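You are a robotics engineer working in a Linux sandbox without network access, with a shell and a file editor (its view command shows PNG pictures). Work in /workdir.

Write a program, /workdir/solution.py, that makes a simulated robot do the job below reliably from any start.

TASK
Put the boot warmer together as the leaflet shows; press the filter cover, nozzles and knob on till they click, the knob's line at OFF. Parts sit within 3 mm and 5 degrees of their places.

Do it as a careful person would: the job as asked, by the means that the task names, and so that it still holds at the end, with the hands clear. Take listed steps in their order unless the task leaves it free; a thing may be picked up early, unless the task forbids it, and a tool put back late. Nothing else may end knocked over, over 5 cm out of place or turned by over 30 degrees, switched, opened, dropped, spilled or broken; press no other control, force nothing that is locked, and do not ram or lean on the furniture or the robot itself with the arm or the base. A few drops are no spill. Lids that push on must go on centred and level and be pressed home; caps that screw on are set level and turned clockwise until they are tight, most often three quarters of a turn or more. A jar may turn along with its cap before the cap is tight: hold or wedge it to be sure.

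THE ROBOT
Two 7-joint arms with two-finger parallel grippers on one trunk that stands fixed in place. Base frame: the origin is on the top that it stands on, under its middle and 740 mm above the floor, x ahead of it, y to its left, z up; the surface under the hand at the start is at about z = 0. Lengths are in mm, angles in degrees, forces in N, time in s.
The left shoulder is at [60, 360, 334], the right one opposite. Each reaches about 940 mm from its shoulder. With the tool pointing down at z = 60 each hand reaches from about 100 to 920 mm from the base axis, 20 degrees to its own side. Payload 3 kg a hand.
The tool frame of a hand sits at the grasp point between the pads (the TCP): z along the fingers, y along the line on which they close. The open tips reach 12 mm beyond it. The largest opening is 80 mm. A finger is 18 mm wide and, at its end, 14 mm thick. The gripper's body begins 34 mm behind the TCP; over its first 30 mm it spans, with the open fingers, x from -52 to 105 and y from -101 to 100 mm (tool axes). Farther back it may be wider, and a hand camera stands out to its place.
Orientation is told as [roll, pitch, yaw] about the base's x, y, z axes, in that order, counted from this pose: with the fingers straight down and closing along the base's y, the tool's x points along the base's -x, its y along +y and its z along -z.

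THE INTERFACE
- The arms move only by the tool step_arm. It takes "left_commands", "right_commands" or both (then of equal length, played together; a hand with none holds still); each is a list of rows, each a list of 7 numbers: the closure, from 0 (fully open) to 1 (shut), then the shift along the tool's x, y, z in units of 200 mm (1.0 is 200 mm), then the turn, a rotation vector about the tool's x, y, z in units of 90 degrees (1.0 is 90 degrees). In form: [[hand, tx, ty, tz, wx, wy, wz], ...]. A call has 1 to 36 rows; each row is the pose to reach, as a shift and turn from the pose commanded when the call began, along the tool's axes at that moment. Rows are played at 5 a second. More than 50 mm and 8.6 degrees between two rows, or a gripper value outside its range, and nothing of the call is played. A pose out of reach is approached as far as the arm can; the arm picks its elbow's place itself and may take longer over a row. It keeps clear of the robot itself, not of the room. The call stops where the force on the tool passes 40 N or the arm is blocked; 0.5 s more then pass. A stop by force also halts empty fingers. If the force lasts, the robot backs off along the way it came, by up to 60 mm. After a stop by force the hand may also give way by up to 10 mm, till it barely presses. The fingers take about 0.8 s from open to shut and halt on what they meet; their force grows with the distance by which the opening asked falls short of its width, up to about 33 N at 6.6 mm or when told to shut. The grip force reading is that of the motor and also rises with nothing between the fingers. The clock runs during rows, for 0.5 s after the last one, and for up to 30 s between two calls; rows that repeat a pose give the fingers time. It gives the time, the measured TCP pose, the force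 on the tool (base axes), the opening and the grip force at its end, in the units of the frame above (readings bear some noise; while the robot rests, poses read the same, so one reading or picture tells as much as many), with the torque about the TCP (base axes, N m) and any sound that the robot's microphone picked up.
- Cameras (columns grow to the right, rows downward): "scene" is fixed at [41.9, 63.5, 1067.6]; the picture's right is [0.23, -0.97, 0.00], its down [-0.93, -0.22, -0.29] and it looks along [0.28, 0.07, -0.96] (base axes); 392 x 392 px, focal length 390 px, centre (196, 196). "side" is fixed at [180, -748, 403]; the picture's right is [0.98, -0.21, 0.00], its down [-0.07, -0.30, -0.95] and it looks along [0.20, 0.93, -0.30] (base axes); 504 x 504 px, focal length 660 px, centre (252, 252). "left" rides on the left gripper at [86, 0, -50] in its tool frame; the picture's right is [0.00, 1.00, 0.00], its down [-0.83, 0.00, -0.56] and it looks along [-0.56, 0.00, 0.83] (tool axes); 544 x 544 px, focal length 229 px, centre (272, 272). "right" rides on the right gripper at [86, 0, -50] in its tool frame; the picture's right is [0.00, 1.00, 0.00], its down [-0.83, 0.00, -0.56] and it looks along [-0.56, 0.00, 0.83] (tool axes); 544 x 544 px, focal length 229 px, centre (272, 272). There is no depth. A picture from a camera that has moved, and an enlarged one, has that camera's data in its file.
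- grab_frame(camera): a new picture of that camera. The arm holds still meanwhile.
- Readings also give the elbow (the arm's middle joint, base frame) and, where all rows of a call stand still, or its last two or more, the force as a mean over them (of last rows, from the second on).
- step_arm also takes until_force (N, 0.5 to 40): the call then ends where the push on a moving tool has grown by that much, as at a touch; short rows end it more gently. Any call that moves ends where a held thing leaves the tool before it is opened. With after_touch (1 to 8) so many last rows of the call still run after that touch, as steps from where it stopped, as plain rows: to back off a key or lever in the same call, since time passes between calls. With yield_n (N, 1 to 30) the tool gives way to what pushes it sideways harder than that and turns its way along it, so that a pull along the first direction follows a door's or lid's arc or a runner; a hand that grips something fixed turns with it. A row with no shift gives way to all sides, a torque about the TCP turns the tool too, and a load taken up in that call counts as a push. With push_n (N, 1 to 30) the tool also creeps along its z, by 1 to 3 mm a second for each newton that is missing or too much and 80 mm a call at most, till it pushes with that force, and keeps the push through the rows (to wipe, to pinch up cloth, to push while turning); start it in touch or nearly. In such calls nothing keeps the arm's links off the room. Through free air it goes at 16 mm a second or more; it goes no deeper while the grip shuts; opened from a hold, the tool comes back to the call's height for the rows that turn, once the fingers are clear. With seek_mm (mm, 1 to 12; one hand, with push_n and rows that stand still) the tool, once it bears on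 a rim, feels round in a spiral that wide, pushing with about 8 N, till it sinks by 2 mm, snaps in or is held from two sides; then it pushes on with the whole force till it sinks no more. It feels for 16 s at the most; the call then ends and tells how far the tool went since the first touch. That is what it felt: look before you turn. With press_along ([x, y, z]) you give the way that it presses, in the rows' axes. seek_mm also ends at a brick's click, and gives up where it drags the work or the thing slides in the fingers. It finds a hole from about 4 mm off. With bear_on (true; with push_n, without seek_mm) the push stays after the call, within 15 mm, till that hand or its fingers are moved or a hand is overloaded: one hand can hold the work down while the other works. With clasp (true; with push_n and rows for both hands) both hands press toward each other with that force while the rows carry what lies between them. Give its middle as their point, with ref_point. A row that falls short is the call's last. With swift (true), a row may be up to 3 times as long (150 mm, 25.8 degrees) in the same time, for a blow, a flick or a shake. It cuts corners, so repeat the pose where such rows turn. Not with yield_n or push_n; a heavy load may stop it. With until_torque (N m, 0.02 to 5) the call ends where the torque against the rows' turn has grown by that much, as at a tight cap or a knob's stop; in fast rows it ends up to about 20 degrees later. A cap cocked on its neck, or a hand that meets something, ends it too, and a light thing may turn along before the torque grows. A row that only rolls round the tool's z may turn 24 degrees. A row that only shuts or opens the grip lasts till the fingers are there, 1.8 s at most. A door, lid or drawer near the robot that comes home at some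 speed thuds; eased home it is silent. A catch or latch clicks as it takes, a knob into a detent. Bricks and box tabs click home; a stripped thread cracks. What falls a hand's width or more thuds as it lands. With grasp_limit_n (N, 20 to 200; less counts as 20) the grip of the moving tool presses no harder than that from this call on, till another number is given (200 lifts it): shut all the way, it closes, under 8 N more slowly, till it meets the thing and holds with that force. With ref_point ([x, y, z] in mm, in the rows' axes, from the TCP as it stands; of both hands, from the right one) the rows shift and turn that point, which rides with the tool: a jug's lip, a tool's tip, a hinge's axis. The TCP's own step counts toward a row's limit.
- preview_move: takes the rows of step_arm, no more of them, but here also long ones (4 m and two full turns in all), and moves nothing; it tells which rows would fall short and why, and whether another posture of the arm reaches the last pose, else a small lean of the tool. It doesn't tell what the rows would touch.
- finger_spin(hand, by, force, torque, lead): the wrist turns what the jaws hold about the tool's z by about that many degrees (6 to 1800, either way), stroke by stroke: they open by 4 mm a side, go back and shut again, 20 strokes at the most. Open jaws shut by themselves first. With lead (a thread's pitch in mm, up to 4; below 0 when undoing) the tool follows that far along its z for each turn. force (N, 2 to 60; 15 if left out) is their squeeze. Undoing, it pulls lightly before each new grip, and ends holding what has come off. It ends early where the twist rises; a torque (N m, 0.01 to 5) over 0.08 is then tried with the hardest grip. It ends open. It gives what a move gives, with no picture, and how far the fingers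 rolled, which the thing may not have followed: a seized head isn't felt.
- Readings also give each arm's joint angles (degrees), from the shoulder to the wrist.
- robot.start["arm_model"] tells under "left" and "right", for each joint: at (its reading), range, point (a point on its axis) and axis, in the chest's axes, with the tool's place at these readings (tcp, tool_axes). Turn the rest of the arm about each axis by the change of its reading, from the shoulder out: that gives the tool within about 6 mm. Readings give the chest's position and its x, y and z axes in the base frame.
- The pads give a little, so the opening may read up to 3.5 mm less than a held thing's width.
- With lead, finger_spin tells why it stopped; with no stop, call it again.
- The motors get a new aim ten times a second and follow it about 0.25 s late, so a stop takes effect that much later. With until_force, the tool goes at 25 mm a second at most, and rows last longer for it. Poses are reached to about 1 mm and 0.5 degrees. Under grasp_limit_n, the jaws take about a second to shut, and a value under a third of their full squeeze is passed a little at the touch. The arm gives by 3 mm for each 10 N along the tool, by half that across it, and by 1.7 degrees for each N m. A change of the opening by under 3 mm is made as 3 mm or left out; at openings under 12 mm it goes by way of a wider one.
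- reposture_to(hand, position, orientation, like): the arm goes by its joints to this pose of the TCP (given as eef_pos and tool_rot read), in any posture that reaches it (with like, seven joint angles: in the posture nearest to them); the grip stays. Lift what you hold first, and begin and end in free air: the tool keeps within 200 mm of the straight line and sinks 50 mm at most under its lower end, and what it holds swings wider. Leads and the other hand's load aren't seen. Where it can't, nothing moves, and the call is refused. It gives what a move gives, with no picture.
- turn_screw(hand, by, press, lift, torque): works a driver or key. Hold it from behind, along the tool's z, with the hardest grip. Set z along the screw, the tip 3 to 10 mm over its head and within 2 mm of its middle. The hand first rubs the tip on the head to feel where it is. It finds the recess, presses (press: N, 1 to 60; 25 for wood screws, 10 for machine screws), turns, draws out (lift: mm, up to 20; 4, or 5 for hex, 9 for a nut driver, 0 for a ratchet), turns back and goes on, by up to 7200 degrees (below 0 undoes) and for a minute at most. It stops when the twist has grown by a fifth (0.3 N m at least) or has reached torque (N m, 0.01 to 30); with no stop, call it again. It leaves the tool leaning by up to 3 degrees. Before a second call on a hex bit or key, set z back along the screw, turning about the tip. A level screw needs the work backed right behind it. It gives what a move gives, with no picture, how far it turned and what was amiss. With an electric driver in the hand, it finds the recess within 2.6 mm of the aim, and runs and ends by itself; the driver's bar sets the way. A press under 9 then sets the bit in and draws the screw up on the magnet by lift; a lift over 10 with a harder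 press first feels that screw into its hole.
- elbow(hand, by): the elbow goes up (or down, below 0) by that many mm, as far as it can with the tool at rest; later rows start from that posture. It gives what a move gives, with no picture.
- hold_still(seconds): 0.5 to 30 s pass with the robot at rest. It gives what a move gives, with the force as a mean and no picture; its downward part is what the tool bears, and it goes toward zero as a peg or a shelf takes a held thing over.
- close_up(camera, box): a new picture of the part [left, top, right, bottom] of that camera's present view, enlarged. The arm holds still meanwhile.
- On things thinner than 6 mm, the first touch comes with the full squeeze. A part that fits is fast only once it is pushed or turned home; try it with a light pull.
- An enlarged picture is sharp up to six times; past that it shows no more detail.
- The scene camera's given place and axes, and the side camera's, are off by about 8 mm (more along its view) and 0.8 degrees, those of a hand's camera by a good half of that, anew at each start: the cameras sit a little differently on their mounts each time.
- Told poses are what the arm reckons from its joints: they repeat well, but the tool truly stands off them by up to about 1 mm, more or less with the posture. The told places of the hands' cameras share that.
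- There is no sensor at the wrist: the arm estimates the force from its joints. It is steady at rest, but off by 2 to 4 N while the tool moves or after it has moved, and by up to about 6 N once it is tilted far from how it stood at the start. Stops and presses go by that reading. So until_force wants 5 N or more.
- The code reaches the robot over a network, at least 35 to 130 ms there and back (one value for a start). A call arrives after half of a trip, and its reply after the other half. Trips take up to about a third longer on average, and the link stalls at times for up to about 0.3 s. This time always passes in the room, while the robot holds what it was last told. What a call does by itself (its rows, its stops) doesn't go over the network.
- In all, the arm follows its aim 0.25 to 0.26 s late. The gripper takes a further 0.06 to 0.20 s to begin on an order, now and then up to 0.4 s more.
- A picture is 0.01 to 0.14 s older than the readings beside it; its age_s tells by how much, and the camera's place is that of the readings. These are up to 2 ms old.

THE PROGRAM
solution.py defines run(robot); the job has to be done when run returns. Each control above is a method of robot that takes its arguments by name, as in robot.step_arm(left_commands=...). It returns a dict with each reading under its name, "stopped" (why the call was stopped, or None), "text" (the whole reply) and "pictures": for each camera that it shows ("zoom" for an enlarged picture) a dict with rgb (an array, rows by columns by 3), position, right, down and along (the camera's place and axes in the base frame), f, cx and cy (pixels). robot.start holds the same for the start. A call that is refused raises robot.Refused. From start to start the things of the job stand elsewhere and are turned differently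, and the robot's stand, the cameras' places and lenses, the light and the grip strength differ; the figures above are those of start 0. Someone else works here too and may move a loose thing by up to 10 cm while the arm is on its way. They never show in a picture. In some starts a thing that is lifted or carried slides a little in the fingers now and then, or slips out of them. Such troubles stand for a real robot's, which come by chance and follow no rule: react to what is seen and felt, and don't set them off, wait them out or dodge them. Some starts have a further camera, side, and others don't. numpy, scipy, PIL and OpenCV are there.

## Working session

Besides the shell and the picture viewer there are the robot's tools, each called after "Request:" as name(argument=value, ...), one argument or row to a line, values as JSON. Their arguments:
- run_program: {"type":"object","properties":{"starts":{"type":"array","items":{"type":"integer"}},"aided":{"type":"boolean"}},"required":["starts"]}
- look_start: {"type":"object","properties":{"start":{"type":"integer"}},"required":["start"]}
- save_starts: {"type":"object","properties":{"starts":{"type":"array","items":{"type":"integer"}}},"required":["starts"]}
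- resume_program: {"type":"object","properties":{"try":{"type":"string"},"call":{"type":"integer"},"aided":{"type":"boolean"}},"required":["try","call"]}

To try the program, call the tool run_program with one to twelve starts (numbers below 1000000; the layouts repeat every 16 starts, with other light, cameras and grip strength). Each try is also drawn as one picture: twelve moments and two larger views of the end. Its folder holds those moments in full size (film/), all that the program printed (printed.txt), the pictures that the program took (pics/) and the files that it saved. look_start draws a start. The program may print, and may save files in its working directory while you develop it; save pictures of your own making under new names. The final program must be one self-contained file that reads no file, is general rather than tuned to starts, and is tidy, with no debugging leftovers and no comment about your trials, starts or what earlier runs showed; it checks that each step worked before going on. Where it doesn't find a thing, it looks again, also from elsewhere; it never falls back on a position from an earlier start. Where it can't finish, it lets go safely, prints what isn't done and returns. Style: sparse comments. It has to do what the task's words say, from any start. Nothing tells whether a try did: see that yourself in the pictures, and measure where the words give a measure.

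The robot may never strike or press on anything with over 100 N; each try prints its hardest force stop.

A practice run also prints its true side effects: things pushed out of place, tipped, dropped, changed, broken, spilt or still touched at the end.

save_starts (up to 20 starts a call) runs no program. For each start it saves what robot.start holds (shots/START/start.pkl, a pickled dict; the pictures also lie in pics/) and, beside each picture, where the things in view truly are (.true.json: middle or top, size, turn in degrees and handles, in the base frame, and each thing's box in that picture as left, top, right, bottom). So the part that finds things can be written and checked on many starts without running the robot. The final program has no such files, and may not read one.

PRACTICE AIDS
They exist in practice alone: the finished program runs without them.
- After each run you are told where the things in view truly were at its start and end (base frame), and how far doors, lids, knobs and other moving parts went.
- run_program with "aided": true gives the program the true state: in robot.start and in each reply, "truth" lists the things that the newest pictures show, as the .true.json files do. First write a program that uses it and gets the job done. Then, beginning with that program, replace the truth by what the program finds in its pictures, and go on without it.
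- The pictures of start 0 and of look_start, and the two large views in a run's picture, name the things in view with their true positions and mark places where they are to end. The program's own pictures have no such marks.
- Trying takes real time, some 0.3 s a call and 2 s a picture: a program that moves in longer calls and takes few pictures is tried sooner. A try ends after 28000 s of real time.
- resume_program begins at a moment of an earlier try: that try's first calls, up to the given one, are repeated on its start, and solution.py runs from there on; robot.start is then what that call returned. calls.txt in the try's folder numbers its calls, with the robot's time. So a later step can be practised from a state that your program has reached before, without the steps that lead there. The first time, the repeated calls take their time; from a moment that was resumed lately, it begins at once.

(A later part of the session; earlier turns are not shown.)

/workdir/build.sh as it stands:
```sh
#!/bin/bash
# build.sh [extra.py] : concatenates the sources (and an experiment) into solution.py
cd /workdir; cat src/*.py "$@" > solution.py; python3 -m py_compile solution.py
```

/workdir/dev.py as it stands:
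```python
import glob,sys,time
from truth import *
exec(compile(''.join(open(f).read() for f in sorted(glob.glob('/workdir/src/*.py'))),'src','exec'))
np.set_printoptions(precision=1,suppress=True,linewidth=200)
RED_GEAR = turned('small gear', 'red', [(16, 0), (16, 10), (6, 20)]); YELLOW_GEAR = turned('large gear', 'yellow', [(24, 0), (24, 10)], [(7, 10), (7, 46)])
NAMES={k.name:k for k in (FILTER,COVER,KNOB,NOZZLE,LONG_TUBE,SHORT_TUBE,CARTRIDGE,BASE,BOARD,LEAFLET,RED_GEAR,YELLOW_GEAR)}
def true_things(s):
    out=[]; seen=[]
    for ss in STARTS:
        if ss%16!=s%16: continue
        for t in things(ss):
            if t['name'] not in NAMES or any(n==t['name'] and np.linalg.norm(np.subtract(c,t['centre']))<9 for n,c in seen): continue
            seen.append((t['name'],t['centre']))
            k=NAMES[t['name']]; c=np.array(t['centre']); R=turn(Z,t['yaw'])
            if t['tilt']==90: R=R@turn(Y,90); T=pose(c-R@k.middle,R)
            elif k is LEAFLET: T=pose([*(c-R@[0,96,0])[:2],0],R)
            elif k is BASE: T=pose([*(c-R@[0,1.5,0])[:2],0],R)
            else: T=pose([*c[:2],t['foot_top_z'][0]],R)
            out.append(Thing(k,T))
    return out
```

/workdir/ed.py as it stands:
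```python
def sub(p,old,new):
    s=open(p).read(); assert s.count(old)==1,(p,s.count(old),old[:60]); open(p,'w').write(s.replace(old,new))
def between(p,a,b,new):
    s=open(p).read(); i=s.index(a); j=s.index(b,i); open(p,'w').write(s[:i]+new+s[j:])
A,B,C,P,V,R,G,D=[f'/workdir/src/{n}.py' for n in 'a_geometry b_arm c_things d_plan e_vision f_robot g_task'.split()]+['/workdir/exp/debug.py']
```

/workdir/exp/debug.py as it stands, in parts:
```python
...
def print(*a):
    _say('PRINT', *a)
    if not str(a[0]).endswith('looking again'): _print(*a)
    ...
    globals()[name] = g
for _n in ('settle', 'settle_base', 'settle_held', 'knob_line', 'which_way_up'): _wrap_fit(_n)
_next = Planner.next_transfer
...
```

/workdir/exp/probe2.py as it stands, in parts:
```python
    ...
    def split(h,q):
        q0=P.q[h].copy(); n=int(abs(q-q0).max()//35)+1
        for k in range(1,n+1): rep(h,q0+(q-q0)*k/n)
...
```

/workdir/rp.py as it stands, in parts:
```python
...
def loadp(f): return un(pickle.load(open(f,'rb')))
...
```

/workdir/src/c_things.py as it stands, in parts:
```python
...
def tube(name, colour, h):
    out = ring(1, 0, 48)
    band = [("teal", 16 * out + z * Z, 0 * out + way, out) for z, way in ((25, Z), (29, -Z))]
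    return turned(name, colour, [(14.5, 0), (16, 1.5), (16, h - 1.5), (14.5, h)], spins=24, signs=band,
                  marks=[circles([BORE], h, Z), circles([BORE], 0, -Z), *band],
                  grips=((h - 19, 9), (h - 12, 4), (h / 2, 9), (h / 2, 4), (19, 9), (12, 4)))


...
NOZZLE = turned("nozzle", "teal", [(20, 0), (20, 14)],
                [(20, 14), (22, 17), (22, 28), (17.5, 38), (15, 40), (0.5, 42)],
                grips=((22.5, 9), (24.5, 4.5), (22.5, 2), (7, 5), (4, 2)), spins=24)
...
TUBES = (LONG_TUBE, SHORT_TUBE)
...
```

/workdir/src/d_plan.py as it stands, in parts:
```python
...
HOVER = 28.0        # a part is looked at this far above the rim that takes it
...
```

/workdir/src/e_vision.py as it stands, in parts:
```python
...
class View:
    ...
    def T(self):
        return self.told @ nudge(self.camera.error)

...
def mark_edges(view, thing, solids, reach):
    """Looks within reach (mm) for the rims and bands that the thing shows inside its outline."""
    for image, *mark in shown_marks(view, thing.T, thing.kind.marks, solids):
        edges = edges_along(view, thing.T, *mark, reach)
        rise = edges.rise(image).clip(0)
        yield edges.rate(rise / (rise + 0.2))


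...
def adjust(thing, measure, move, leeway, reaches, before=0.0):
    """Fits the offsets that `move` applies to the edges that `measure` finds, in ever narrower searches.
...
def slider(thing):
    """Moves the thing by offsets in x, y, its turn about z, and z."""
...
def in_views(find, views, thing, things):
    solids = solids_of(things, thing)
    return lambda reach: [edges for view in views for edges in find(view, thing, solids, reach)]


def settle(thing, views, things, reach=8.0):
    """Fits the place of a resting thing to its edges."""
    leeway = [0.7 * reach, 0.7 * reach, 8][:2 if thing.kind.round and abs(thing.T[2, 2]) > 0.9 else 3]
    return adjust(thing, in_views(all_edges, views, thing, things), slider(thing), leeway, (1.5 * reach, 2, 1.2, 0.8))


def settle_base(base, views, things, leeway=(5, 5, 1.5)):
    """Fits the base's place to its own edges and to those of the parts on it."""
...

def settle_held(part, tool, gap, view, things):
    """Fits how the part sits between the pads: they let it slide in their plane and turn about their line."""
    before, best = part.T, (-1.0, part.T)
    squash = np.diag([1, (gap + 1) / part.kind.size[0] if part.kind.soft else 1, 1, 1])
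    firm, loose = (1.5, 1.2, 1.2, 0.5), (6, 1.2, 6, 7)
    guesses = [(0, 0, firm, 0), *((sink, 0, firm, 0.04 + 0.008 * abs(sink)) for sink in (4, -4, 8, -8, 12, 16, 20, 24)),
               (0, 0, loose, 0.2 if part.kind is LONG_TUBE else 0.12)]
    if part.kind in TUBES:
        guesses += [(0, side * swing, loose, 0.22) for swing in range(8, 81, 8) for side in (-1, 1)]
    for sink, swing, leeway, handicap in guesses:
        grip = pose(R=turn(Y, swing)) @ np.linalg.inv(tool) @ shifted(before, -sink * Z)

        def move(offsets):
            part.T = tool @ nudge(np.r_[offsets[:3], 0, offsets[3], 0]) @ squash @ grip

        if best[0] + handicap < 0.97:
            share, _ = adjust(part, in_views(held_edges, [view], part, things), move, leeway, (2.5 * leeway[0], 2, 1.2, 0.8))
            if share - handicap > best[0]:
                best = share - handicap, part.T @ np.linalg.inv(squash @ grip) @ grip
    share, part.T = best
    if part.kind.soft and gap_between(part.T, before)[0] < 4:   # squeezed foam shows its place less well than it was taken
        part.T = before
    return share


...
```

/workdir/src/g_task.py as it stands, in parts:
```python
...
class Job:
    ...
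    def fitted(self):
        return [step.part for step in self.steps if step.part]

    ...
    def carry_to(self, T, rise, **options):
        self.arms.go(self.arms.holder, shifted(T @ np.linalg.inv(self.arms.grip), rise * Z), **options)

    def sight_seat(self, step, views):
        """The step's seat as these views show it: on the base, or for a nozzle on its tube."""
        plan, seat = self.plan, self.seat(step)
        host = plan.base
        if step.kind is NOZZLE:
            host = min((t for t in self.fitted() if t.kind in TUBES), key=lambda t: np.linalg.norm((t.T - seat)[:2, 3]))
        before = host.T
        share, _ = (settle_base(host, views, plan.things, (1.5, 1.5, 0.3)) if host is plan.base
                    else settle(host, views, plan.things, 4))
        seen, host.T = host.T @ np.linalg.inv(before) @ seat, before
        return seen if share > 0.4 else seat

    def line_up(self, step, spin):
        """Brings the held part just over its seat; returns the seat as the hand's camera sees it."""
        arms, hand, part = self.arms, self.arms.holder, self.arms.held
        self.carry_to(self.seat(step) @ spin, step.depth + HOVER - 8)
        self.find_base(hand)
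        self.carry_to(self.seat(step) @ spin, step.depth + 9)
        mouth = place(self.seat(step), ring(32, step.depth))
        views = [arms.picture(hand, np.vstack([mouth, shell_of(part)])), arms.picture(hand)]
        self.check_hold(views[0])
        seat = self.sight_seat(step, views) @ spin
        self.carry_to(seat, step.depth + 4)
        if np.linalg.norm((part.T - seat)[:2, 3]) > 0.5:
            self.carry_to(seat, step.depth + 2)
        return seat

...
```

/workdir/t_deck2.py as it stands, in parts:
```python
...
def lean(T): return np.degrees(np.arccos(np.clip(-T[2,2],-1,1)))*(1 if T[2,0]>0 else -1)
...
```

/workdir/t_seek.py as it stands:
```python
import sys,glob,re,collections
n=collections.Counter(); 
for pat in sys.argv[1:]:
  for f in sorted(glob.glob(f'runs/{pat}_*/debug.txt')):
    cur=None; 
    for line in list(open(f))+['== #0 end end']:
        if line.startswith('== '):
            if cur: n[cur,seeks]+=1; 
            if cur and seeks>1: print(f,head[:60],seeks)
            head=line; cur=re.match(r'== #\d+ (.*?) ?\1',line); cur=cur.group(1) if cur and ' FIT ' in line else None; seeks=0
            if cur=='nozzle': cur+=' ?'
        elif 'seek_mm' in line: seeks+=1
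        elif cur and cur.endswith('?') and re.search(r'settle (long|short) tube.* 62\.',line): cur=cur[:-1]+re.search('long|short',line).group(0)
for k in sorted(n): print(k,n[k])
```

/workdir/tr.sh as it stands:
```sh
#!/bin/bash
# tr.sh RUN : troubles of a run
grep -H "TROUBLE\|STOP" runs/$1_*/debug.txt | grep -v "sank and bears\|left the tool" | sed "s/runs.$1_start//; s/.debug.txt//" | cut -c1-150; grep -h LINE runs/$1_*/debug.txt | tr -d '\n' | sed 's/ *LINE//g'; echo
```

```bash
cd /workdir; sed -i "s/(.\*?) ?\\\\1'/(.+?) \\\\1'/" t_seek.py; grep -n "re.match" t_seek.py;  python3 t_seek.py 042 043 044 045
```

```text
10:            head=line; cur=re.match(r'== #\d+ (.+?) \1',line); cur=cur.group(1) if cur and ' FIT ' in line else None; seeks=0
runs/045_start119/debug.txt == #469 nozzle nozzle [277.9 -89.5  21. ] FIT left tilt 0.0  3
('air filter', 0) 23
('air filter', 1) 10
('charcoal cartridge', 0) 49
('charcoal cartridge', 1) 14
('filter cover', 0) 28
('filter cover', 1) 7
('long tube', 0) 59
('long tube', 1) 3
('nozzle ?', 0) 4
('nozzle long', 0) 43
('nozzle long', 1) 14
('nozzle long', 3) 1
('nozzle short', 0) 57
('nozzle short', 1) 1
('short tube', 0) 59
('timer knob', 0) 22
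('timer knob', 1) 10
```

```bash
cd /workdir; export OMP_NUM_THREADS=1; cat > t_bore.py <<'E'
from rp import *
import re
for d in sys.argv[1:]:
  for f in sorted(glob.glob(f'runs/{d}/debug.txt')):
    L=open(f).read().split('\n== ')
    for blk in L:
        if not re.match(r'#\d+ nozzle nozzle.* FIT',blk): continue
        m=re.findall(r'@(\d+) settle_base.*\n  #.*\n    @\d+ settle_held nozzle -> (\[.*?\]).*\n    @\d+ settle (long|short) tube -> (\[.*?\]).*\n((?:  #.*\n)+)',blk+'\n')
        for n,held,kind,old,rest in m:
            name,base,(views,things),k=loadp(f'{f[:-9]}v{int(n):03d}_settle_base_base.pkl')
            old=np.array(old[1:-1].split(),float)
            host=min((t for t in things if t.kind in TUBES),key=lambda t:np.linalg.norm(t.T[:3,3]-old))
            share,c=adjust(host,in_views(lambda v,t,s,r:list(mark_edges(v,t,s,r))[:1],views,host,things),slider(host),(3,3),(6,2,1.2,0.8))
            P=[np.array(x.split(),float) for x in re.findall(r'(?:\}|[lr] ) \[([-\d. ]+)\] F',rest)]
            lines=rest.strip('\n').split('\n'); i=[j for j,l in enumerate(lines) if 'seek' in l]; t=[j for j,l in enumerate(lines) if 'until' in l][0]
            print(f[5:-10],kind,'bore-old',(host.T[:3,3]-old)[:2],round(share,2),c,'| seek went',(P[i[0]]-P[t-1]) if i else '')
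E
python3 t_bore.py '045_*' '044_*' | grep -E "long" | cut -c1-120
```

```text
045_start112 long bore-old [-1.3  0.7] 1.0 39 | seek went 
045_start112 long bore-old [-1.5 -0.9] 1.0 43 | seek went 
045_start113 long bore-old [ 1.  -0.3] 1.0 34 | seek went 
045_start113 long bore-old [ 0.7 -0.5] 1.0 28 | seek went 
045_start114 long bore-old [ 0.2 -0.3] 1.0 38 | seek went 
045_start114 long bore-old [ 0.8 -0.3] 0.95 61 | seek went 
045_start115 long bore-old [0.8 0.9] 1.0 35 | seek went 
045_start115 long bore-old [0.1 0.3] 0.88 32 | seek went 
045_start116 long bore-old [-0.3 -1.1] 1.0 54 | seek went 
045_start116 long bore-old [-0.8 -0.9] 1.0 60 | seek went 
045_start118 long bore-old [-0.6 -1.2] 1.0 30 | seek went 
045_start118 long bore-old [-1.9 -1.8] 0.93 14 | seek went 
045_start119 long bore-old [ 2.1 -1. ] 1.0 37 | seek went 
045_start119 long bore-old [0.3 5.4] 1.0 49 | seek went [ 3.2 -0.8 -3.4]
045_start119 long bore-old [0.5 6.6] 1.0 47 | seek went [-4.1  2.4 -3.8]
045_start119 long bore-old [0.  5.1] 1.0 48 | seek went [-0.6  5.  -4.4]
045_start119 long bore-old [-0.5  1.9] 1.0 44 | seek went [  0.1  -2.  -13.7]
045_start120 long bore-old [-1.8  1.1] 1.0 33 | seek went 
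045_start120 long bore-old [-2.4 -0.5] 0.73 15 | seek went 
044_start100 long bore-old [-0.6 -2.4] 1.0 45 | seek went 
044_start100 long bore-old [-0.2  0.2] 1.0 77 | seek went 
044_start101 long bore-old [ 1.7 -0.3] 1.0 36 | seek went [ -1.2  -0.8 -13.7]
044_start101 long bore-old [-1.8 -1. ] 1.0 32 | seek went 
044_start102 long bore-old [-0.8  0.8] 1.0 22 | seek went 
044_start102 long bore-old [-2.6 -1.2] 1.0 14 | seek went 
044_start103 long bore-old [-3.3  1.6] 1.0 18 | seek went 
044_start103 long bore-old [ 0.7 -0.3] 0.0 0 | seek went 
044_start105 long bore-old [ 0.6 -1.4] 1.0 52 | seek went [ 0.4 -2.1 -3.5]
044_start105 long bore-old [ 0.4 -0.9] 1.0 60 | seek went 
044_start105 long bore-old [-2.5  0.2] 0.79 14 | seek went 
044_start109 long bore-old [-0.6 -1.7] 1.0 27 | seek went 
044_start109 long bore-old [ 1.3 -0.3] 0.0 0 | seek went 
```

```bash
cd /workdir && export OMP_NUM_THREADS=1 && python3 - <<'E'
from ed import *
between(G,'    def sight_seat(self, step, views):','    def line_up(','''    def sight_seat(self, step, views):
        """The step's seat as these views show it: on the base, or for a nozzle on its tube, which may lean."""
        plan, seat = self.plan, self.seat(step)
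        tubes = [thing for thing in self.fitted() if thing.kind in TUBES and step.kind is NOZZLE]
        host = min(tubes, key=lambda tube: np.linalg.norm((tube.T - seat)[:2, 3]), default=plan.base)
        before = host.T
        share, _ = settle_mouth(host, views, plan.things) if tubes else settle_base(host, views, plan.things, (1.5, 1.5, 0.3))
        seen, host.T = host.T @ np.linalg.inv(before) @ seat, before
        return seen if share > 0.4 else seat

''')
sub(G,"self.carry_to(self.seat(step) @ spin, step.depth + 9)","self.carry_to(self.seat(step) @ spin, step.depth + (HOVER if part.kind is NOZZLE else 9))")
sub(V,'''def settle_held(part''','''def settle_mouth(tube, views, things):
    """Fits the place of a standing tube's top: to its outline, then to the rim of its bore if the first view shows that."""
    def bore(*arguments):
        return itertools.islice(mark_edges(*arguments), 1)

    rough, T = settle(tube, views, things, 4), tube.T
    share, sought = adjust(tube, in_views(bore, views[:1], tube, things), slider(tube), (3, 3), (7, 2, 1.2, 0.8))
    if share > 0.7 and sought > 12:
        return share, sought
    tube.T = T
    return rough


def settle_held(part''')
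sub(D,"('settle', 'settle_base',","('settle', 'settle_mouth', 'settle_base',")
E
./build.sh exp/debug.py
```

```text
(no output)
```

```bash
cd /workdir && export OMP_NUM_THREADS=1; grep -E "^== .*long tube" runs/042_start71/debug.txt | cut -c1-140; sed -n '/^== #270/,/^== #318/p' runs/045_start119/debug.txt | grep -v "settle_base" | cut -c1-150 | head -40;  python3 t_plan.py 7
```

```text
== #246 long tube long tube [481.2  46.9  80. ] ASIDE [ 520. -240.    0.] tip 0 right tilt 0 z 144 cost 1 4 s
== #263 long tube socket [400.1 -20.   73. ] ASIDE [462.9 -36.8  60. ] tip 0 right tilt 0 z 17 cost 5 4 s
== #276 long tube long tube [ 519.7 -239.5   80. ] FIT right tilt 0 z 144 cost 1 1 s
== #302 long tube long tube [324.5 378.4  32. ] FIT left tilt 75 z 142 cost 34 1 s
== #270 long tube long tube [324.2 379.3  32. ] ASIDE [ 87.6 160.4  16. ] tip 0 right tilt 82.5 z 19 cost 104 56 s
  #271 t418.2 step r  [402.5 248.2 257.7] F [-0.4 -0.4 -0.6] gap 45.5 0.0   
  #274 t422.8 step r  [263.3 383.7  89.7] F [-0.2 -0.8  0.7] gap 45.5 0.1   
    @275 settle long tube -> [249.8 383.5  32. ] by [ 5.3 -1.5  0. ] [-0.  -0.   0.8] [0.7, 112.0]
    @275 settle short tube -> [154.9 254.4   0. ] by [ 0.3 -1.9  0. ] [0. 0. 0.] [0.62, 230.0]
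    @276 settle long tube -> [248.8 383.5  32. ] by [ 4.3 -1.4  0. ] [-0.  -0.   0.5] [0.84, 114.0]
  #277 t424.4 step r  [268.2 382.3  80.5] F [-0.7 -0.8  0.6] gap 45.5 0.1   
  #278 t427.1 step r {'until_force': 10} [268.  382.4  34.7] F [0.5 0.  0.7] gap 45.5 0.0   
  #279 t428.8 step r {'grasp_limit_n': 200} [268.2 382.5  34.8] F [0.4 0.1 0.7] gap 31.0 27.7   
  #280 t430.4 step r  [267.8 382.6  89.4] F [-0.3 -1.4 -0.1] gap 31.0 27.8   
    @281 settle_held long tube -> [248.9 383.9  86.6] by [ 0.5  0.1 -0. ] [-0.  -0.2  0. ] 0.75
    @286 settle_held long tube -> [ 87.5 160.7  70.5] by [-0.3  0.2 -0.4] [ 0.1  0.1 -0. ] 0.91
  #287 t439.4 step r  [100.1 145.7  38.9] F [-0.4 -0.6 -0.4] gap 31.0 28.0   
  #288 t441.8 step r {'until_force': 6} [ 99.5 146.2  19.2] F [-0.6 -0.1  1. ] gap 31.0 27.6 touch  
  #289 t443.2 step r  [ 99.7 145.8  19.1] F [-0.4 -0.3  1. ] gap 46.1 0.0   
  #290 t444.9 step r  [100.5 146.   73.7] F [-2.1 -1.2  0.5] gap 46.1 0.0   
== #290 long tube long tube [139.4 100.4  16. ] FIT right tilt 90.0 z 141 cost 36 1 s
  #291 t447.2 step r  [100.4 146.   73.6] F [-2.1 -1.3  0.5] gap 46.1 0.0   
  #295 t452.1 step r  [179.6  54.3  74.6] F [-1.1 -1.5  0.1] gap 46.1 0.1   
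    @296 settle nozzle -> [ 151.2 -144.9    0. ] by [0. 0. 0.] [0. 0. 0.] [0.0, 0.0]
    @296 settle nozzle -> [277.9 -89.5   0. ] by [0. 0. 0.] [0. 0. 0.] [0.0, 0.0]
    @296 settle long tube -> [ 87.1 163.5  16. ] by [0.2 2.8 0. ] [ 0.   0.  -0.7] [0.65, 278.0]
    @296 settle short tube -> [154.6 256.2   0. ] by [0. 0. 0.] [0. 0. 0.] [0.0, 0.0]
    @297 settle long tube -> [ 86.4 162.7  16. ] by [-0.6  1.9  0. ] [ 0.   0.  -0.2] [0.83, 278.0]
  #298 t453.8 step r  [177.7  56.1  64.1] F [-1.7 -0.2  0.2] gap 46.1 0.1   
  #299 t456.4 step r {'until_force': 10} [178.4  55.1  19.1] F [-0.4 -1.2  1. ] gap 46.1 0.0   
  #300 t458.1 step r {'grasp_limit_n': 200} [178.5  55.   18.6] F [-1.3 -1.5  1.2] gap 30.8 28.1   
  #301 t459.7 step r  [178.7  55.4  73.8] F [-0.9 -1.1  0.1] gap 30.8 28.2   
    @302 settle_held long tube -> [ 85.8 164.7  70.9] by [-0.4  1.9 -0.5] [ 0.  0. -0.] 0.9
    @307 settle_held long tube -> [401.6 160.6 114.4] by [1.2 0.1 0.2] [-0. -0.  0.] 0.84
  #308 t468.4 step r  [395.7 159.2 248.9] F [-1.2 -2.  -2.4] gap 30.8 28.0   
  #310 t470.1 step r  [397.9 160.5 238.4] F [-1.  -1.2 -2.3] gap 30.8 28.3   
    @312 settle_held long tube -> [401.7 161.9  95.2] by [-0.9 -0.1  0.1] [0.  0.1 0. ] 0.94
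  #313 t472.2 step r  [398.4 161.3 233.3] F [-0.9 -2.5 -2.3] gap 30.8 28.1   
  #314 t475.4 step r {'until_force': 8} [397.5 161.2 205.2] F [-1.7 -1.6 -0.4] gap 30.8 27.9 touch  
    @315 settle_held long tube -> [401.8 160.9  62.1] by [ 0.2 -0.1  0.1] [ 0.   0.1 -0. ] 0.96
  #316 t477.1 step r  [397.5 161.2 205.2] F [-1.8 -1.6 -1. ] gap 45.7 0.0   
  #317 t478.8 step r  [397.9 160.6 257.3] F [-0.5 -2.8 -2.4] gap 45.7 0.0   
    stays long tube [ 0.8 -0.9 -0.8] [0.88, 182.0] in hand 0.1
== #318 short tube short tube [503.8 450.2  50. ] FIT left tilt 0.0 z 84 cost 4 6 s
== 7: filt r0.0 c9 | cove l0.0 c6 | cart r15.0 c18 | cart r15.0 c20 | knob ASIDE[68. 57.][140. 115.] r37.5 c20 | knob r0.0 c7 | tube r0.0 c1 | tube r82.5 c30 | tube l0.0 c4 | tube r45.0 c15 | nozz l0.0 c4 | nozz r0.0 c5 | nozz l15.0 c7 | nozz r15.0 c8 |  69
```

Request:
run_program(
  starts=[117,121,122,123,124,125,126,127],
)

```text
start 117: the program ran to its end; ended at 742 s after 513 calls; force stops 0; side effects: none; picture: runs/046_start117/film.png
truly, at the start (base frame, mm): warmer base middle [363.0, 231.0, 43.0], turned -92.0 degrees; long tube middle [209.0, 497.0, 80.0], turned 28.0 degrees; long tube middle [178.0, 373.0, 80.0], turned 12.0 degrees; short tube middle [481.0, 566.0, 50.0], turned -176.0 degrees; short tube middle [273.0, 434.0, 50.0], turned 2.0 degrees; charcoal cartridge middle [483.0, 369.0, 21.0], turned 112.0 degrees; charcoal cartridge middle [272.0, 536.0, 21.0], turned 16.0 degrees; air filter middle [186.0, 305.0, 12.0], turned 95.0 degrees; nozzle middle [271.0, 11.0, 21.0], turned 176.0 degrees; nozzle middle [244.0, -97.0, 21.0], turned -112.0 degrees; nozzle middle [370.0, -49.0, 21.0], turned -51.0 degrees; nozzle middle [461.0, -63.0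, 21.0], turned 44.0 degrees; filter cover middle [151.0, 157.0, 14.0], turned -126.0 degrees; timer knob middle [218.0, 81.0, 10.0], turned -111.0 degrees; leaflet middle [617.0, -515.0, 133.0], turned -90.0 degrees; peg board middle [378.0, 480.0, 18.0], turned -90.0 degrees
truly, at the end (base frame, mm): warmer base middle [403.0, 227.0, 43.0], turned -100.0 degrees; long tube middle [465.0, 353.0, 142.0], turned -11.0 degrees; long tube middle [450.0, 265.0, 142.0], turned -42.0 degrees; short tube middle [435.0, 176.0, 112.0], turned 175.0 degrees; short tube middle [420.0, 87.0, 112.0], turned -69.0 degrees; charcoal cartridge middle [374.0, 305.0, 83.0], turned 80.0 degrees; charcoal cartridge middle [350.0, 163.0, 83.0], turned -99.0 degrees; air filter middle [361.0, 235.0, 74.0], turned 107.0 degrees; nozzle middle [465.0, 353.0, 229.0], turned 167.0 degrees; nozzle middle [450.0, 265.0, 229.0], turned -77.0 degrees; nozzle middle [435.0, 176.0, 169.0], turned -90.0 degrees; nozzle middle [420.0, 87.0, 169.0], turned 94.0 degrees; filter cover middle [362.0, 234.0, 76.0], turned -152.0 degrees; timer knob middle [340.0, 104.0, 73.0], turned -100.0 degrees

start 121: the program ran to its end; ended at 782 s after 521 calls; force stops 0; side effects: none; picture: runs/046_start121/film.png
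truly, at the start (base frame, mm): warmer base middle [359.0, 315.0, 43.0], turned -90.0 degrees; long tube middle [475.0, 510.0, 80.0], turned -103.0 degrees; long tube middle [188.0, 483.0, 80.0], turned 74.0 degrees; short tube middle [156.0, 591.0, 50.0], turned 18.0 degrees; short tube middle [225.0, 541.0, 16.0], turned 89.0 degrees; charcoal cartridge middle [596.0, 628.0, 21.0], turned 167.0 degrees; charcoal cartridge middle [489.0, 675.0, 21.0], turned -24.0 degrees; air filter middle [217.0, 393.0, 12.0], turned -170.0 degrees; nozzle middle [367.0, 86.0, 21.0], turned -14.0 degrees; nozzle middle [416.0, -23.0, 21.0], turned -176.0 degrees; nozzle middle [459.0, 98.0, 21.0], turned -124.0 degrees; nozzle middle [531.0, 66.0, 21.0], turned -168.0 degrees; filter cover middle [184.0, 258.0, 14.0], turned -123.0 degrees; timer knob middle [157.0, 140.0, 10.0], turned -108.0 degrees; leaflet middle [619.0, 340.0, 133.0], turned -89.0 degrees; small gear middle [358.0, -123.0, 10.0], turned -79.0 degrees
truly, at the end (base frame, mm): warmer base middle [401.0, 312.0, 43.0], turned -101.0 degrees; long tube middle [467.0, 436.0, 142.0], turned -114.0 degrees; long tube middle [450.0, 348.0, 142.0], turned 4.0 degrees; short tube middle [433.0, 260.0, 112.0], turned -83.0 degrees; short tube middle [416.0, 171.0, 112.0], turned -4.0 degrees; charcoal cartridge middle [347.0, 249.0, 83.0], turned 79.0 degrees; charcoal cartridge middle [374.0, 391.0, 83.0], turned -101.0 degrees; air filter middle [360.0, 319.0, 74.0], turned -161.0 degrees; nozzle middle [450.0, 348.0, 229.0], turned -25.0 degrees; nozzle middle [416.0, 171.0, 169.0], turned -143.0 degrees; nozzle middle [467.0, 436.0, 229.0], turned -15.0 degrees; nozzle middle [433.0, 260.0, 169.0], turned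 -135.0 degrees; filter cover middle [361.0, 319.0, 76.0], turned -178.0 degrees; timer knob middle [336.0, 190.0, 73.0], turned -100.0 degrees

start 122: the program ran to its end; ended at 1073 s after 653 calls; force stops 0; side effects: none; picture: runs/046_start122/film.png
truly, at the start (base frame, mm): warmer base middle [360.0, 315.0, 43.0], turned -90.0 degrees; long tube middle [125.0, 469.0, 80.0], turned 172.0 degrees; long tube middle [162.0, 541.0, 80.0], turned -1.0 degrees; short tube middle [478.0, 373.0, 50.0], turned -28.0 degrees; short tube middle [206.0, 617.0, 50.0], turned 170.0 degrees; charcoal cartridge middle [181.0, 478.0, 21.0], turned -155.0 degrees; charcoal cartridge middle [121.0, 228.0, 21.0], turned 101.0 degrees; air filter middle [207.0, 335.0, 12.0], turned -46.0 degrees; nozzle middle [382.0, 83.0, 21.0], turned 113.0 degrees; nozzle middle [350.0, -22.0, 21.0], turned -51.0 degrees; nozzle middle [455.0, 89.0, 21.0], turned 85.0 degrees; nozzle middle [471.0, 15.0, 21.0], turned -153.0 degrees; filter cover middle [214.0, 171.0, 14.0], turned -131.0 degrees; timer knob middle [186.0, 72.0, 10.0], turned 157.0 degrees; leaflet middle [620.0, 324.0, 133.0], turned -89.0 degrees; small gear middle [358.0, -123.0, 10.0], turned -79.0 degrees
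truly, at the end (base frame, mm): warmer base middle [430.0, 298.0, 43.0], turned -87.0 degrees; long tube middle [464.0, 435.0, 142.0], turned -170.0 degrees; long tube middle [468.0, 345.0, 142.0], turned -148.0 degrees; short tube middle [472.0, 255.0, 112.0], turned -56.0 degrees; short tube middle [477.0, 165.0, 112.0], turned 98.0 degrees; charcoal cartridge middle [392.0, 224.0, 83.0], turned 93.0 degrees; charcoal cartridge middle [385.0, 368.0, 83.0], turned -87.0 degrees; air filter middle [388.0, 296.0, 74.0], turned -79.0 degrees; nozzle middle [468.0, 345.0, 229.0], turned 160.0 degrees; nozzle middle [477.0, 165.0, 169.0], turned -18.0 degrees; nozzle middle [464.0, 435.0, 229.0], turned 13.0 degrees; nozzle middle [472.0, 255.0, 169.0], turned -150.0 degrees; filter cover middle [388.0, 296.0, 76.0], turned -173.0 degrees; timer knob middle [395.0, 164.0, 73.0], turned -86.0 degrees

start 123: the program ran to its end; ended at 789 s after 523 calls; force stops 0; side effects: none; picture: runs/046_start123/film.png
truly, at the start (base frame, mm): warmer base middle [352.0, 211.0, 43.0], turned -93.0 degrees; long tube middle [329.0, 491.0, 96.0], turned 27.0 degrees; long tube middle [485.0, 182.0, 80.0], turned -80.0 degrees; short tube middle [480.0, 502.0, 50.0], turned -105.0 degrees; short tube middle [485.0, 380.0, 50.0], turned 43.0 degrees; charcoal cartridge middle [268.0, 474.0, 21.0], turned -135.0 degrees; charcoal cartridge middle [96.0, 193.0, 21.0], turned 119.0 degrees; air filter middle [208.0, 295.0, 12.0], turned -62.0 degrees; nozzle middle [303.0, -55.0, 21.0], turned -62.0 degrees; nozzle middle [285.0, -163.0, 21.0], turned 87.0 degrees; nozzle middle [431.0, -51.0, 21.0], turned -125.0 degrees; nozzle middle [429.0,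 -187.0, 21.0], turned -124.0 degrees; filter cover middle [168.0, 108.0, 14.0], turned 46.0 degrees; timer knob middle [212.0, -104.0, 10.0], turned -107.0 degrees; peg board middle [378.0, 480.0, 18.0], turned -90.0 degrees; leaflet middle [617.0, 215.0, 133.0], turned -90.0 degrees
truly, at the end (base frame, mm): warmer base middle [413.0, 163.0, 43.0], turned -93.0 degrees; long tube middle [455.0, 206.0, 142.0], turned -36.0 degrees; long tube middle [459.0, 296.0, 142.0], turned -71.0 degrees; short tube middle [451.0, 116.0, 112.0], turned -93.0 degrees; short tube middle [447.0, 26.0, 112.0], turned -4.0 degrees; charcoal cartridge middle [368.0, 93.0, 83.0], turned -93.0 degrees; charcoal cartridge middle [375.0, 236.0, 83.0], turned 87.0 degrees; air filter middle [372.0, 165.0, 74.0], turned -118.0 degrees; nozzle middle [455.0, 206.0, 229.0], turned -4.0 degrees; nozzle middle [447.0, 26.0, 169.0], turned 114.0 degrees; nozzle middle [459.0, 296.0, 229.0], turned -173.0 degrees; nozzle middle [451.0, 116.0, 169.0], turned -67.0 degrees; filter cover middle [372.0, 164.0, 76.0], turned -17.0 degrees; timer knob middle [365.0, 33.0, 73.0], turned -92.0 degrees

start 124: the program ran to its end; ended at 658 s after 459 calls; force stops 0; side effects: none; picture: runs/046_start124/film.png
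truly, at the start (base frame, mm): warmer base middle [339.0, 54.0, 43.0], turned -84.0 degrees; long tube middle [387.0, 348.0, 96.0], turned 105.0 degrees; long tube middle [202.0, 351.0, 80.0], turned 75.0 degrees; short tube middle [445.0, 388.0, 50.0], turned 114.0 degrees; short tube middle [75.0, 208.0, 50.0], turned -45.0 degrees; charcoal cartridge middle [293.0, 430.0, 21.0], turned 2.0 degrees; charcoal cartridge middle [128.0, 180.0, 21.0], turned 102.0 degrees; air filter middle [107.0, 95.0, 12.0], turned 28.0 degrees; nozzle middle [201.0, -237.0, 21.0], turned 37.0 degrees; nozzle middle [279.0, -254.0, 21.0], turned -66.0 degrees; nozzle middle [365.0, -198.0, 21.0], turned -68.0 degrees; nozzle middle [458.0, -184.0, 21.0], turned -150.0 degrees; filter cover middle [150.0, -20.0, 14.0], turned 121.0 degrees; timer knob middle [133.0, -137.0, 10.0], turned -151.0 degrees; leaflet middle [559.0, 128.0, 133.0], turned -87.0 degrees; peg board middle [334.0, 341.0, 18.0], turned -91.0 degrees
truly, at the end (base frame, mm): warmer base middle [338.0, 54.0, 43.0], turned -84.0 degrees; long tube middle [365.0, 193.0, 142.0], turned 111.0 degrees; long tube middle [374.0, 104.0, 142.0], turned 66.0 degrees; short tube middle [384.0, 13.0, 112.0], turned 74.0 degrees; short tube middle [393.0, -76.0, 112.0], turned -39.0 degrees; charcoal cartridge middle [305.0, -21.0, 83.0], turned 96.0 degrees; charcoal cartridge middle [290.0, 121.0, 83.0], turned 95.0 degrees; air filter middle [297.0, 51.0, 74.0], turned 96.0 degrees; nozzle middle [384.0, 13.0, 169.0], turned 117.0 degrees; nozzle middle [393.0, -76.0, 169.0], turned -59.0 degrees; nozzle middle [365.0, 193.0, 229.0], turned -33.0 degrees; nozzle middle [374.0, 103.0, 229.0], turned -129.0 degrees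; filter cover middle [297.0, 50.0, 76.0], turned 112.0 degrees; timer knob middle [311.0, -81.0, 73.0], turned -85.0 degrees

start 125: the program ran to its end; ended at 1091 s after 736 calls; force stops 0; side effects: none; picture: runs/046_start125/film.png
truly, at the start (base frame, mm): warmer base middle [360.0, 115.0, 43.0], turned -90.0 degrees; long tube middle [192.0, 251.0, 80.0], turned 106.0 degrees; long tube middle [456.0, 414.0, 80.0], turned 145.0 degrees; short tube middle [245.0, 295.0, 16.0], turned 118.0 degrees; short tube middle [353.0, 478.0, 50.0], turned 97.0 degrees; charcoal cartridge middle [468.0, 317.0, 21.0], turned 82.0 degrees; charcoal cartridge middle [203.0, 347.0, 21.0], turned 152.0 degrees; air filter middle [218.0, 106.0, 12.0], turned 35.0 degrees; nozzle middle [221.0, -81.0, 21.0], turned 36.0 degrees; nozzle middle [283.0, -217.0, 21.0], turned 26.0 degrees; nozzle middle [409.0, -110.0, 21.0], turned -58.0 degrees; nozzle middle [375.0, -191.0, 21.0], turned -116.0 degrees; filter cover middle [181.0, -5.0, 14.0], turned -89.0 degrees; timer knob middle [139.0, -78.0, 10.0], turned -66.0 degrees; leaflet middle [620.0, 114.0, 133.0], turned -89.0 degrees; peg board middle [375.0, 359.0, 18.0], turned -89.0 degrees
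truly, at the end (base frame, mm): warmer base middle [391.0, 95.0, 43.0], turned -99.0 degrees; long tube middle [437.0, 133.0, 142.0], turned 82.0 degrees; long tube middle [451.0, 222.0, 142.0], turned 121.0 degrees; short tube middle [411.0, -45.0, 112.0], turned -36.0 degrees; short tube middle [424.0, 44.0, 112.0], turned 16.0 degrees; charcoal cartridge middle [360.0, 172.0, 83.0], turned 81.0 degrees; charcoal cartridge middle [339.0, 29.0, 83.0], turned -99.0 degrees; air filter middle [349.0, 101.0, 74.0], turned 22.0 degrees; nozzle middle [424.0, 44.0, 169.0], turned 89.0 degrees; nozzle middle [411.0, -45.0, 169.0], turned 47.0 degrees; nozzle middle [451.0, 222.0, 229.0], turned -98.0 degrees; nozzle middle [437.0, 133.0, 229.0], turned -96.0 degrees; filter cover middle [350.0, 101.0, 76.0], turned -104.0 degrees; timer knob middle [330.0, -29.0, 73.0], turned -98.0 degrees

start 126: the program ran to its end; ended at 619 s after 446 calls; force stops 0; side effects: none; picture: runs/046_start126/film.png
truly, at the start (base frame, mm): warmer base middle [399.0, 107.0, 43.0], turned -93.0 degrees; long tube middle [233.0, 411.0, 80.0], turned -46.0 degrees; long tube middle [467.0, 470.0, 80.0], turned -120.0 degrees; short tube middle [178.0, 289.0, 50.0], turned 5.0 degrees; short tube middle [291.0, 488.0, 50.0], turned -83.0 degrees; charcoal cartridge middle [193.0, 97.0, 21.0], turned -3.0 degrees; charcoal cartridge middle [481.0, 347.0, 21.0], turned -160.0 degrees; air filter middle [189.0, 171.0, 12.0], turned 164.0 degrees; nozzle middle [194.0, -77.0, 21.0], turned -54.0 degrees; nozzle middle [290.0, -223.0, 21.0], turned -42.0 degrees; nozzle middle [467.0, -127.0, 21.0], turned 142.0 degrees; nozzle middle [551.0, -203.0, 21.0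], turned 112.0 degrees; filter cover middle [178.0, 27.0, 14.0], turned -179.0 degrees; timer knob middle [324.0, -150.0, 10.0], turned 177.0 degrees; leaflet middle [617.0, 115.0, 133.0], turned -90.0 degrees; peg board middle [378.0, 380.0, 18.0], turned -90.0 degrees
truly, at the end (base frame, mm): warmer base middle [399.0, 107.0, 43.0], turned -93.0 degrees; long tube middle [442.0, 150.0, 142.0], turned -138.0 degrees; long tube middle [446.0, 240.0, 142.0], turned -153.0 degrees; short tube middle [434.0, -30.0, 112.0], turned 2.0 degrees; short tube middle [438.0, 60.0, 112.0], turned -146.0 degrees; charcoal cartridge middle [361.0, 180.0, 83.0], turned -93.0 degrees; charcoal cartridge middle [354.0, 36.0, 83.0], turned 88.0 degrees; air filter middle [358.0, 109.0, 74.0], turned 140.0 degrees; nozzle middle [442.0, 150.0, 229.0], turned 19.0 degrees; nozzle middle [438.0, 60.0, 169.0], turned -15.0 degrees; nozzle middle [446.0, 240.0, 229.0], turned -145.0 degrees; nozzle middle [434.0, -30.0, 169.0], turned 139.0 degrees; filter cover middle [358.0, 109.0, 76.0], turned 179.0 degrees; timer knob middle [352.0, -23.0, 73.0], turned -92.0 degrees

start 127: the program ran to its end; ended at 630 s after 454 calls; force stops 0; side effects: none; picture: runs/046_start127/film.png
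truly, at the start (base frame, mm): warmer base middle [371.0, 132.0, 43.0], turned -86.0 degrees; long tube middle [217.0, 370.0, 80.0], turned -118.0 degrees; long tube middle [205.0, 134.0, 80.0], turned -79.0 degrees; short tube middle [480.0, 458.0, 50.0], turned 123.0 degrees; short tube middle [226.0, 485.0, 50.0], turned 10.0 degrees; charcoal cartridge middle [568.0, 340.0, 21.0], turned 23.0 degrees; charcoal cartridge middle [164.0, 63.0, 21.0], turned -95.0 degrees; air filter middle [116.0, 146.0, 12.0], turned 53.0 degrees; nozzle middle [292.0, -145.0, 21.0], turned 120.0 degrees; nozzle middle [294.0, -254.0, 21.0], turned -170.0 degrees; nozzle middle [412.0, -113.0, 21.0], turned 127.0 degrees; nozzle middle [436.0, -230.0, 21.0], turned -55.0 degrees; filter cover middle [219.0, -16.0, 14.0], turned -125.0 degrees; timer knob middle [137.0, -70.0, 10.0], turned 172.0 degrees; leaflet middle [610.0, 78.0, 133.0], turned -91.0 degrees; peg board middle [378.0, 380.0, 18.0], turned -90.0 degrees
truly, at the end (base frame, mm): warmer base middle [371.0, 132.0, 43.0], turned -86.0 degrees; long tube middle [408.0, 180.0, 142.0], turned 140.0 degrees; long tube middle [402.0, 270.0, 142.0], turned -60.0 degrees; short tube middle [415.0, 90.0, 112.0], turned 67.0 degrees; short tube middle [421.0, 0.0, 112.0], turned -61.0 degrees; charcoal cartridge middle [335.0, 58.0, 83.0], turned -86.0 degrees; charcoal cartridge middle [324.0, 202.0, 83.0], turned -86.0 degrees; air filter middle [329.0, 129.0, 74.0], turned 19.0 degrees; nozzle middle [421.0, 0.0, 169.0], turned 124.0 degrees; nozzle middle [415.0, 90.0, 169.0], turned -136.0 degrees; nozzle middle [402.0, 270.0, 229.0], turned 161.0 degrees; nozzle middle [408.0, 180.0, 229.0], turned -20.0 degrees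; filter cover middle [330.0, 129.0, 76.0], turned -150.0 degrees; timer knob middle [339.0, -2.0, 73.0], turned -86.0 degrees
```

```bash
cd /workdir && export OMP_NUM_THREADS=1; ./tr.sh 046; python3 t_seek.py 046; for s in 122 123 125; do echo; grep -E "^==|STOCK|TROUBLE" runs/046_start$s/debug.txt | cut -c1-135 | grep -v "FIT"; done; grep -h "settle_mouth" runs/046*/debug.txt | awk '{print $(NF-1),$NF}' | tr '\n' ' '; python3 t_end.py /tmp/b.png 046_start121:401:312:-101 046_start125:391:95:-99
```

```text
122:TROUBLE #105 the base is not where it was
123:TROUBLE #84 the warmer base seems to have been moved
123:TROUBLE #230 reposture_to was refused: it found no way there; nothing moved
125:TROUBLE #109 the filter cover has slipped out of the hand
125:TROUBLE #265 the base is not where it was
125:TROUBLE #477 the short tube has slipped out of the hand
 1.0 0.3 0.4 0.9 1.0 0.5 0.8 0.3
('air filter', 0) 5
('air filter', 1) 3
('charcoal cartridge', 0) 10
('charcoal cartridge', 1) 6
('filter cover', 0) 7
('filter cover', 1) 2
('long tube', 0) 15
('long tube', 1) 1
('nozzle long', 0) 16
('nozzle short', 0) 16
('short tube', 0) 17
('timer knob', 0) 5
('timer knob', 1) 3

STOCK #70 base(359,316,43) leaf(597,325,132) boar(379,581,8) nozz(382,83,21) nozz(351,-22,21) nozz(456,90,21) nozz(472,16,21) filt(208,
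== #70 air filter short tube [479.3 374.   50. ] ASIDE [620. -20.   0.] tip 0 left tilt 0.0 z 84 cost 1 8 s
== #90 air filter socket [400.6 360.6  73. ] ASIDE [451.8 346.9  60. ] tip 0 left tilt 0.0 z 17 cost 7 7 s
TROUBLE #105 the base is not where it was
STOCK #167 base(387,309,43) leaf(597,324,132) boar(378,581,8) nozz(350,-22,21) nozz(455,90,21) nozz(472,16,21) nozz(382,83,21) filt(208
== #167 air filter socket [422.  258.5  73. ] ASIDE [475.  258.5  60. ] tip 0 left tilt 0.0 z 17 cost 5 8 s
== #274 charcoal cartridge long tube [161.9 541.3  80. ] ASIDE [220. 220.   0.] tip 0 left tilt 45.0 z 143 cost 9 23 s
== #295 charcoal cartridge long tube [124.7 469.4  80. ] ASIDE [140. -80.   0.] tip 0 left tilt 60.0 z 142 cost 21 24 s
== #317 charcoal cartridge short tube [205.8 617.3  50. ] ASIDE [560. 640.   0.] tip 0 left tilt 15.0 z 84 cost 5 15 s

STOCK #61 base(351,212,43) leaf(593,216,132) boar(379,481,8) nozz(303,-54,21) nozz(432,-50,21) nozz(285,-163,21) nozz(430,-186,21) filt
== #61 air filter long tube [485.7 181.9  80. ] ASIDE [ 560. -120.    0.] tip 0 right tilt 0.0 z 144 cost 1 9 s
== #79 air filter socket [394.7 254.5  73. ] ASIDE [445.9 240.7  60. ] tip 0 right tilt 0.0 z 17 cost 5 8 s
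TROUBLE #84 the warmer base seems to have been moved
STOCK #142 base(413,160,43) leaf(592,216,132) boar(379,481,8) nozz(304,-54,21) nozz(430,-187,21) nozz(285,-163,21) nozz(432,-49,21) fil
TROUBLE #230 reposture_to was refused: it found no way there; nothing moved

STOCK #64 base(358,115,43) leaf(596,114,132) boar(375,359,8) nozz(409,-111,21) nozz(375,-191,21) nozz(283,-217,21) nozz(221,-82,21) fil
TROUBLE #109 the filter cover has slipped out of the hand
STOCK #174 base(358,115,43) leaf(596,114,132) boar(375,359,8) nozz(409,-111,21) nozz(375,-191,21) nozz(283,-218,21) nozz(221,-82,21) ca
== #229 charcoal cartridge long tube [190.7 251.   80. ] ASIDE [ 520. -240.    0.] tip 0 right tilt 0.0 z 144 cost 5 5 s
== #252 charcoal cartridge socket [400.5 159.7  73. ] ASIDE [446.4 127.6  60. ] tip 0 right tilt 0.0 z 17 cost 5 9 s
TROUBLE #265 the base is not where it was
STOCK #316 base(389,95,43) leaf(595,114,132) boar(375,359,8) nozz(409,-110,21) nozz(375,-191,21) nozz(283,-218,21) nozz(221,-82,21) car
== #316 charcoal cartridge charcoal cartridge [202.8 345.9  21. ] ASIDE [160. 140.   0.] tip 0 right tilt -22.5 z 43 cost 24 9 s
TROUBLE #477 the short tube has slipped out of the hand
STOCK #551 base(389,95,43) leaf(595,114,132) boar(375,359,8) nozz(409,-110,21) nozz(375,-191,21) nozz(283,-218,21) nozz(221,-82,21) sho
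[1.0, 48.0] [1.0, 46.0] [1.0, 48.0] [1.0, 47.0] [1.0, 53.0] [1.0, 48.0] [1.0, 80.0] [0.88, 16.0] [1.0, 49.0] [1.0, 49.0] [1.0, 96.0] [1.0, 70.0] [1.0, 49.0] [1.0, 49.0] [1.0, 46.0] [1.0, 96.0] [1.0, 49.0] [1.0, 53.0] [1.0, 46.0] [1.0, 48.0] [1.0, 46.0] [1.0, 49.0] [1.0, 52.0] [1.0, 77.0] [1.0, 52.0] [1.0, 55.0] [1.0, 54.0] [1.0, 49.0] [1.0, 50.0] [1.0, 48.0] [1.0, 49.0] [1.0, 53.0] 
```

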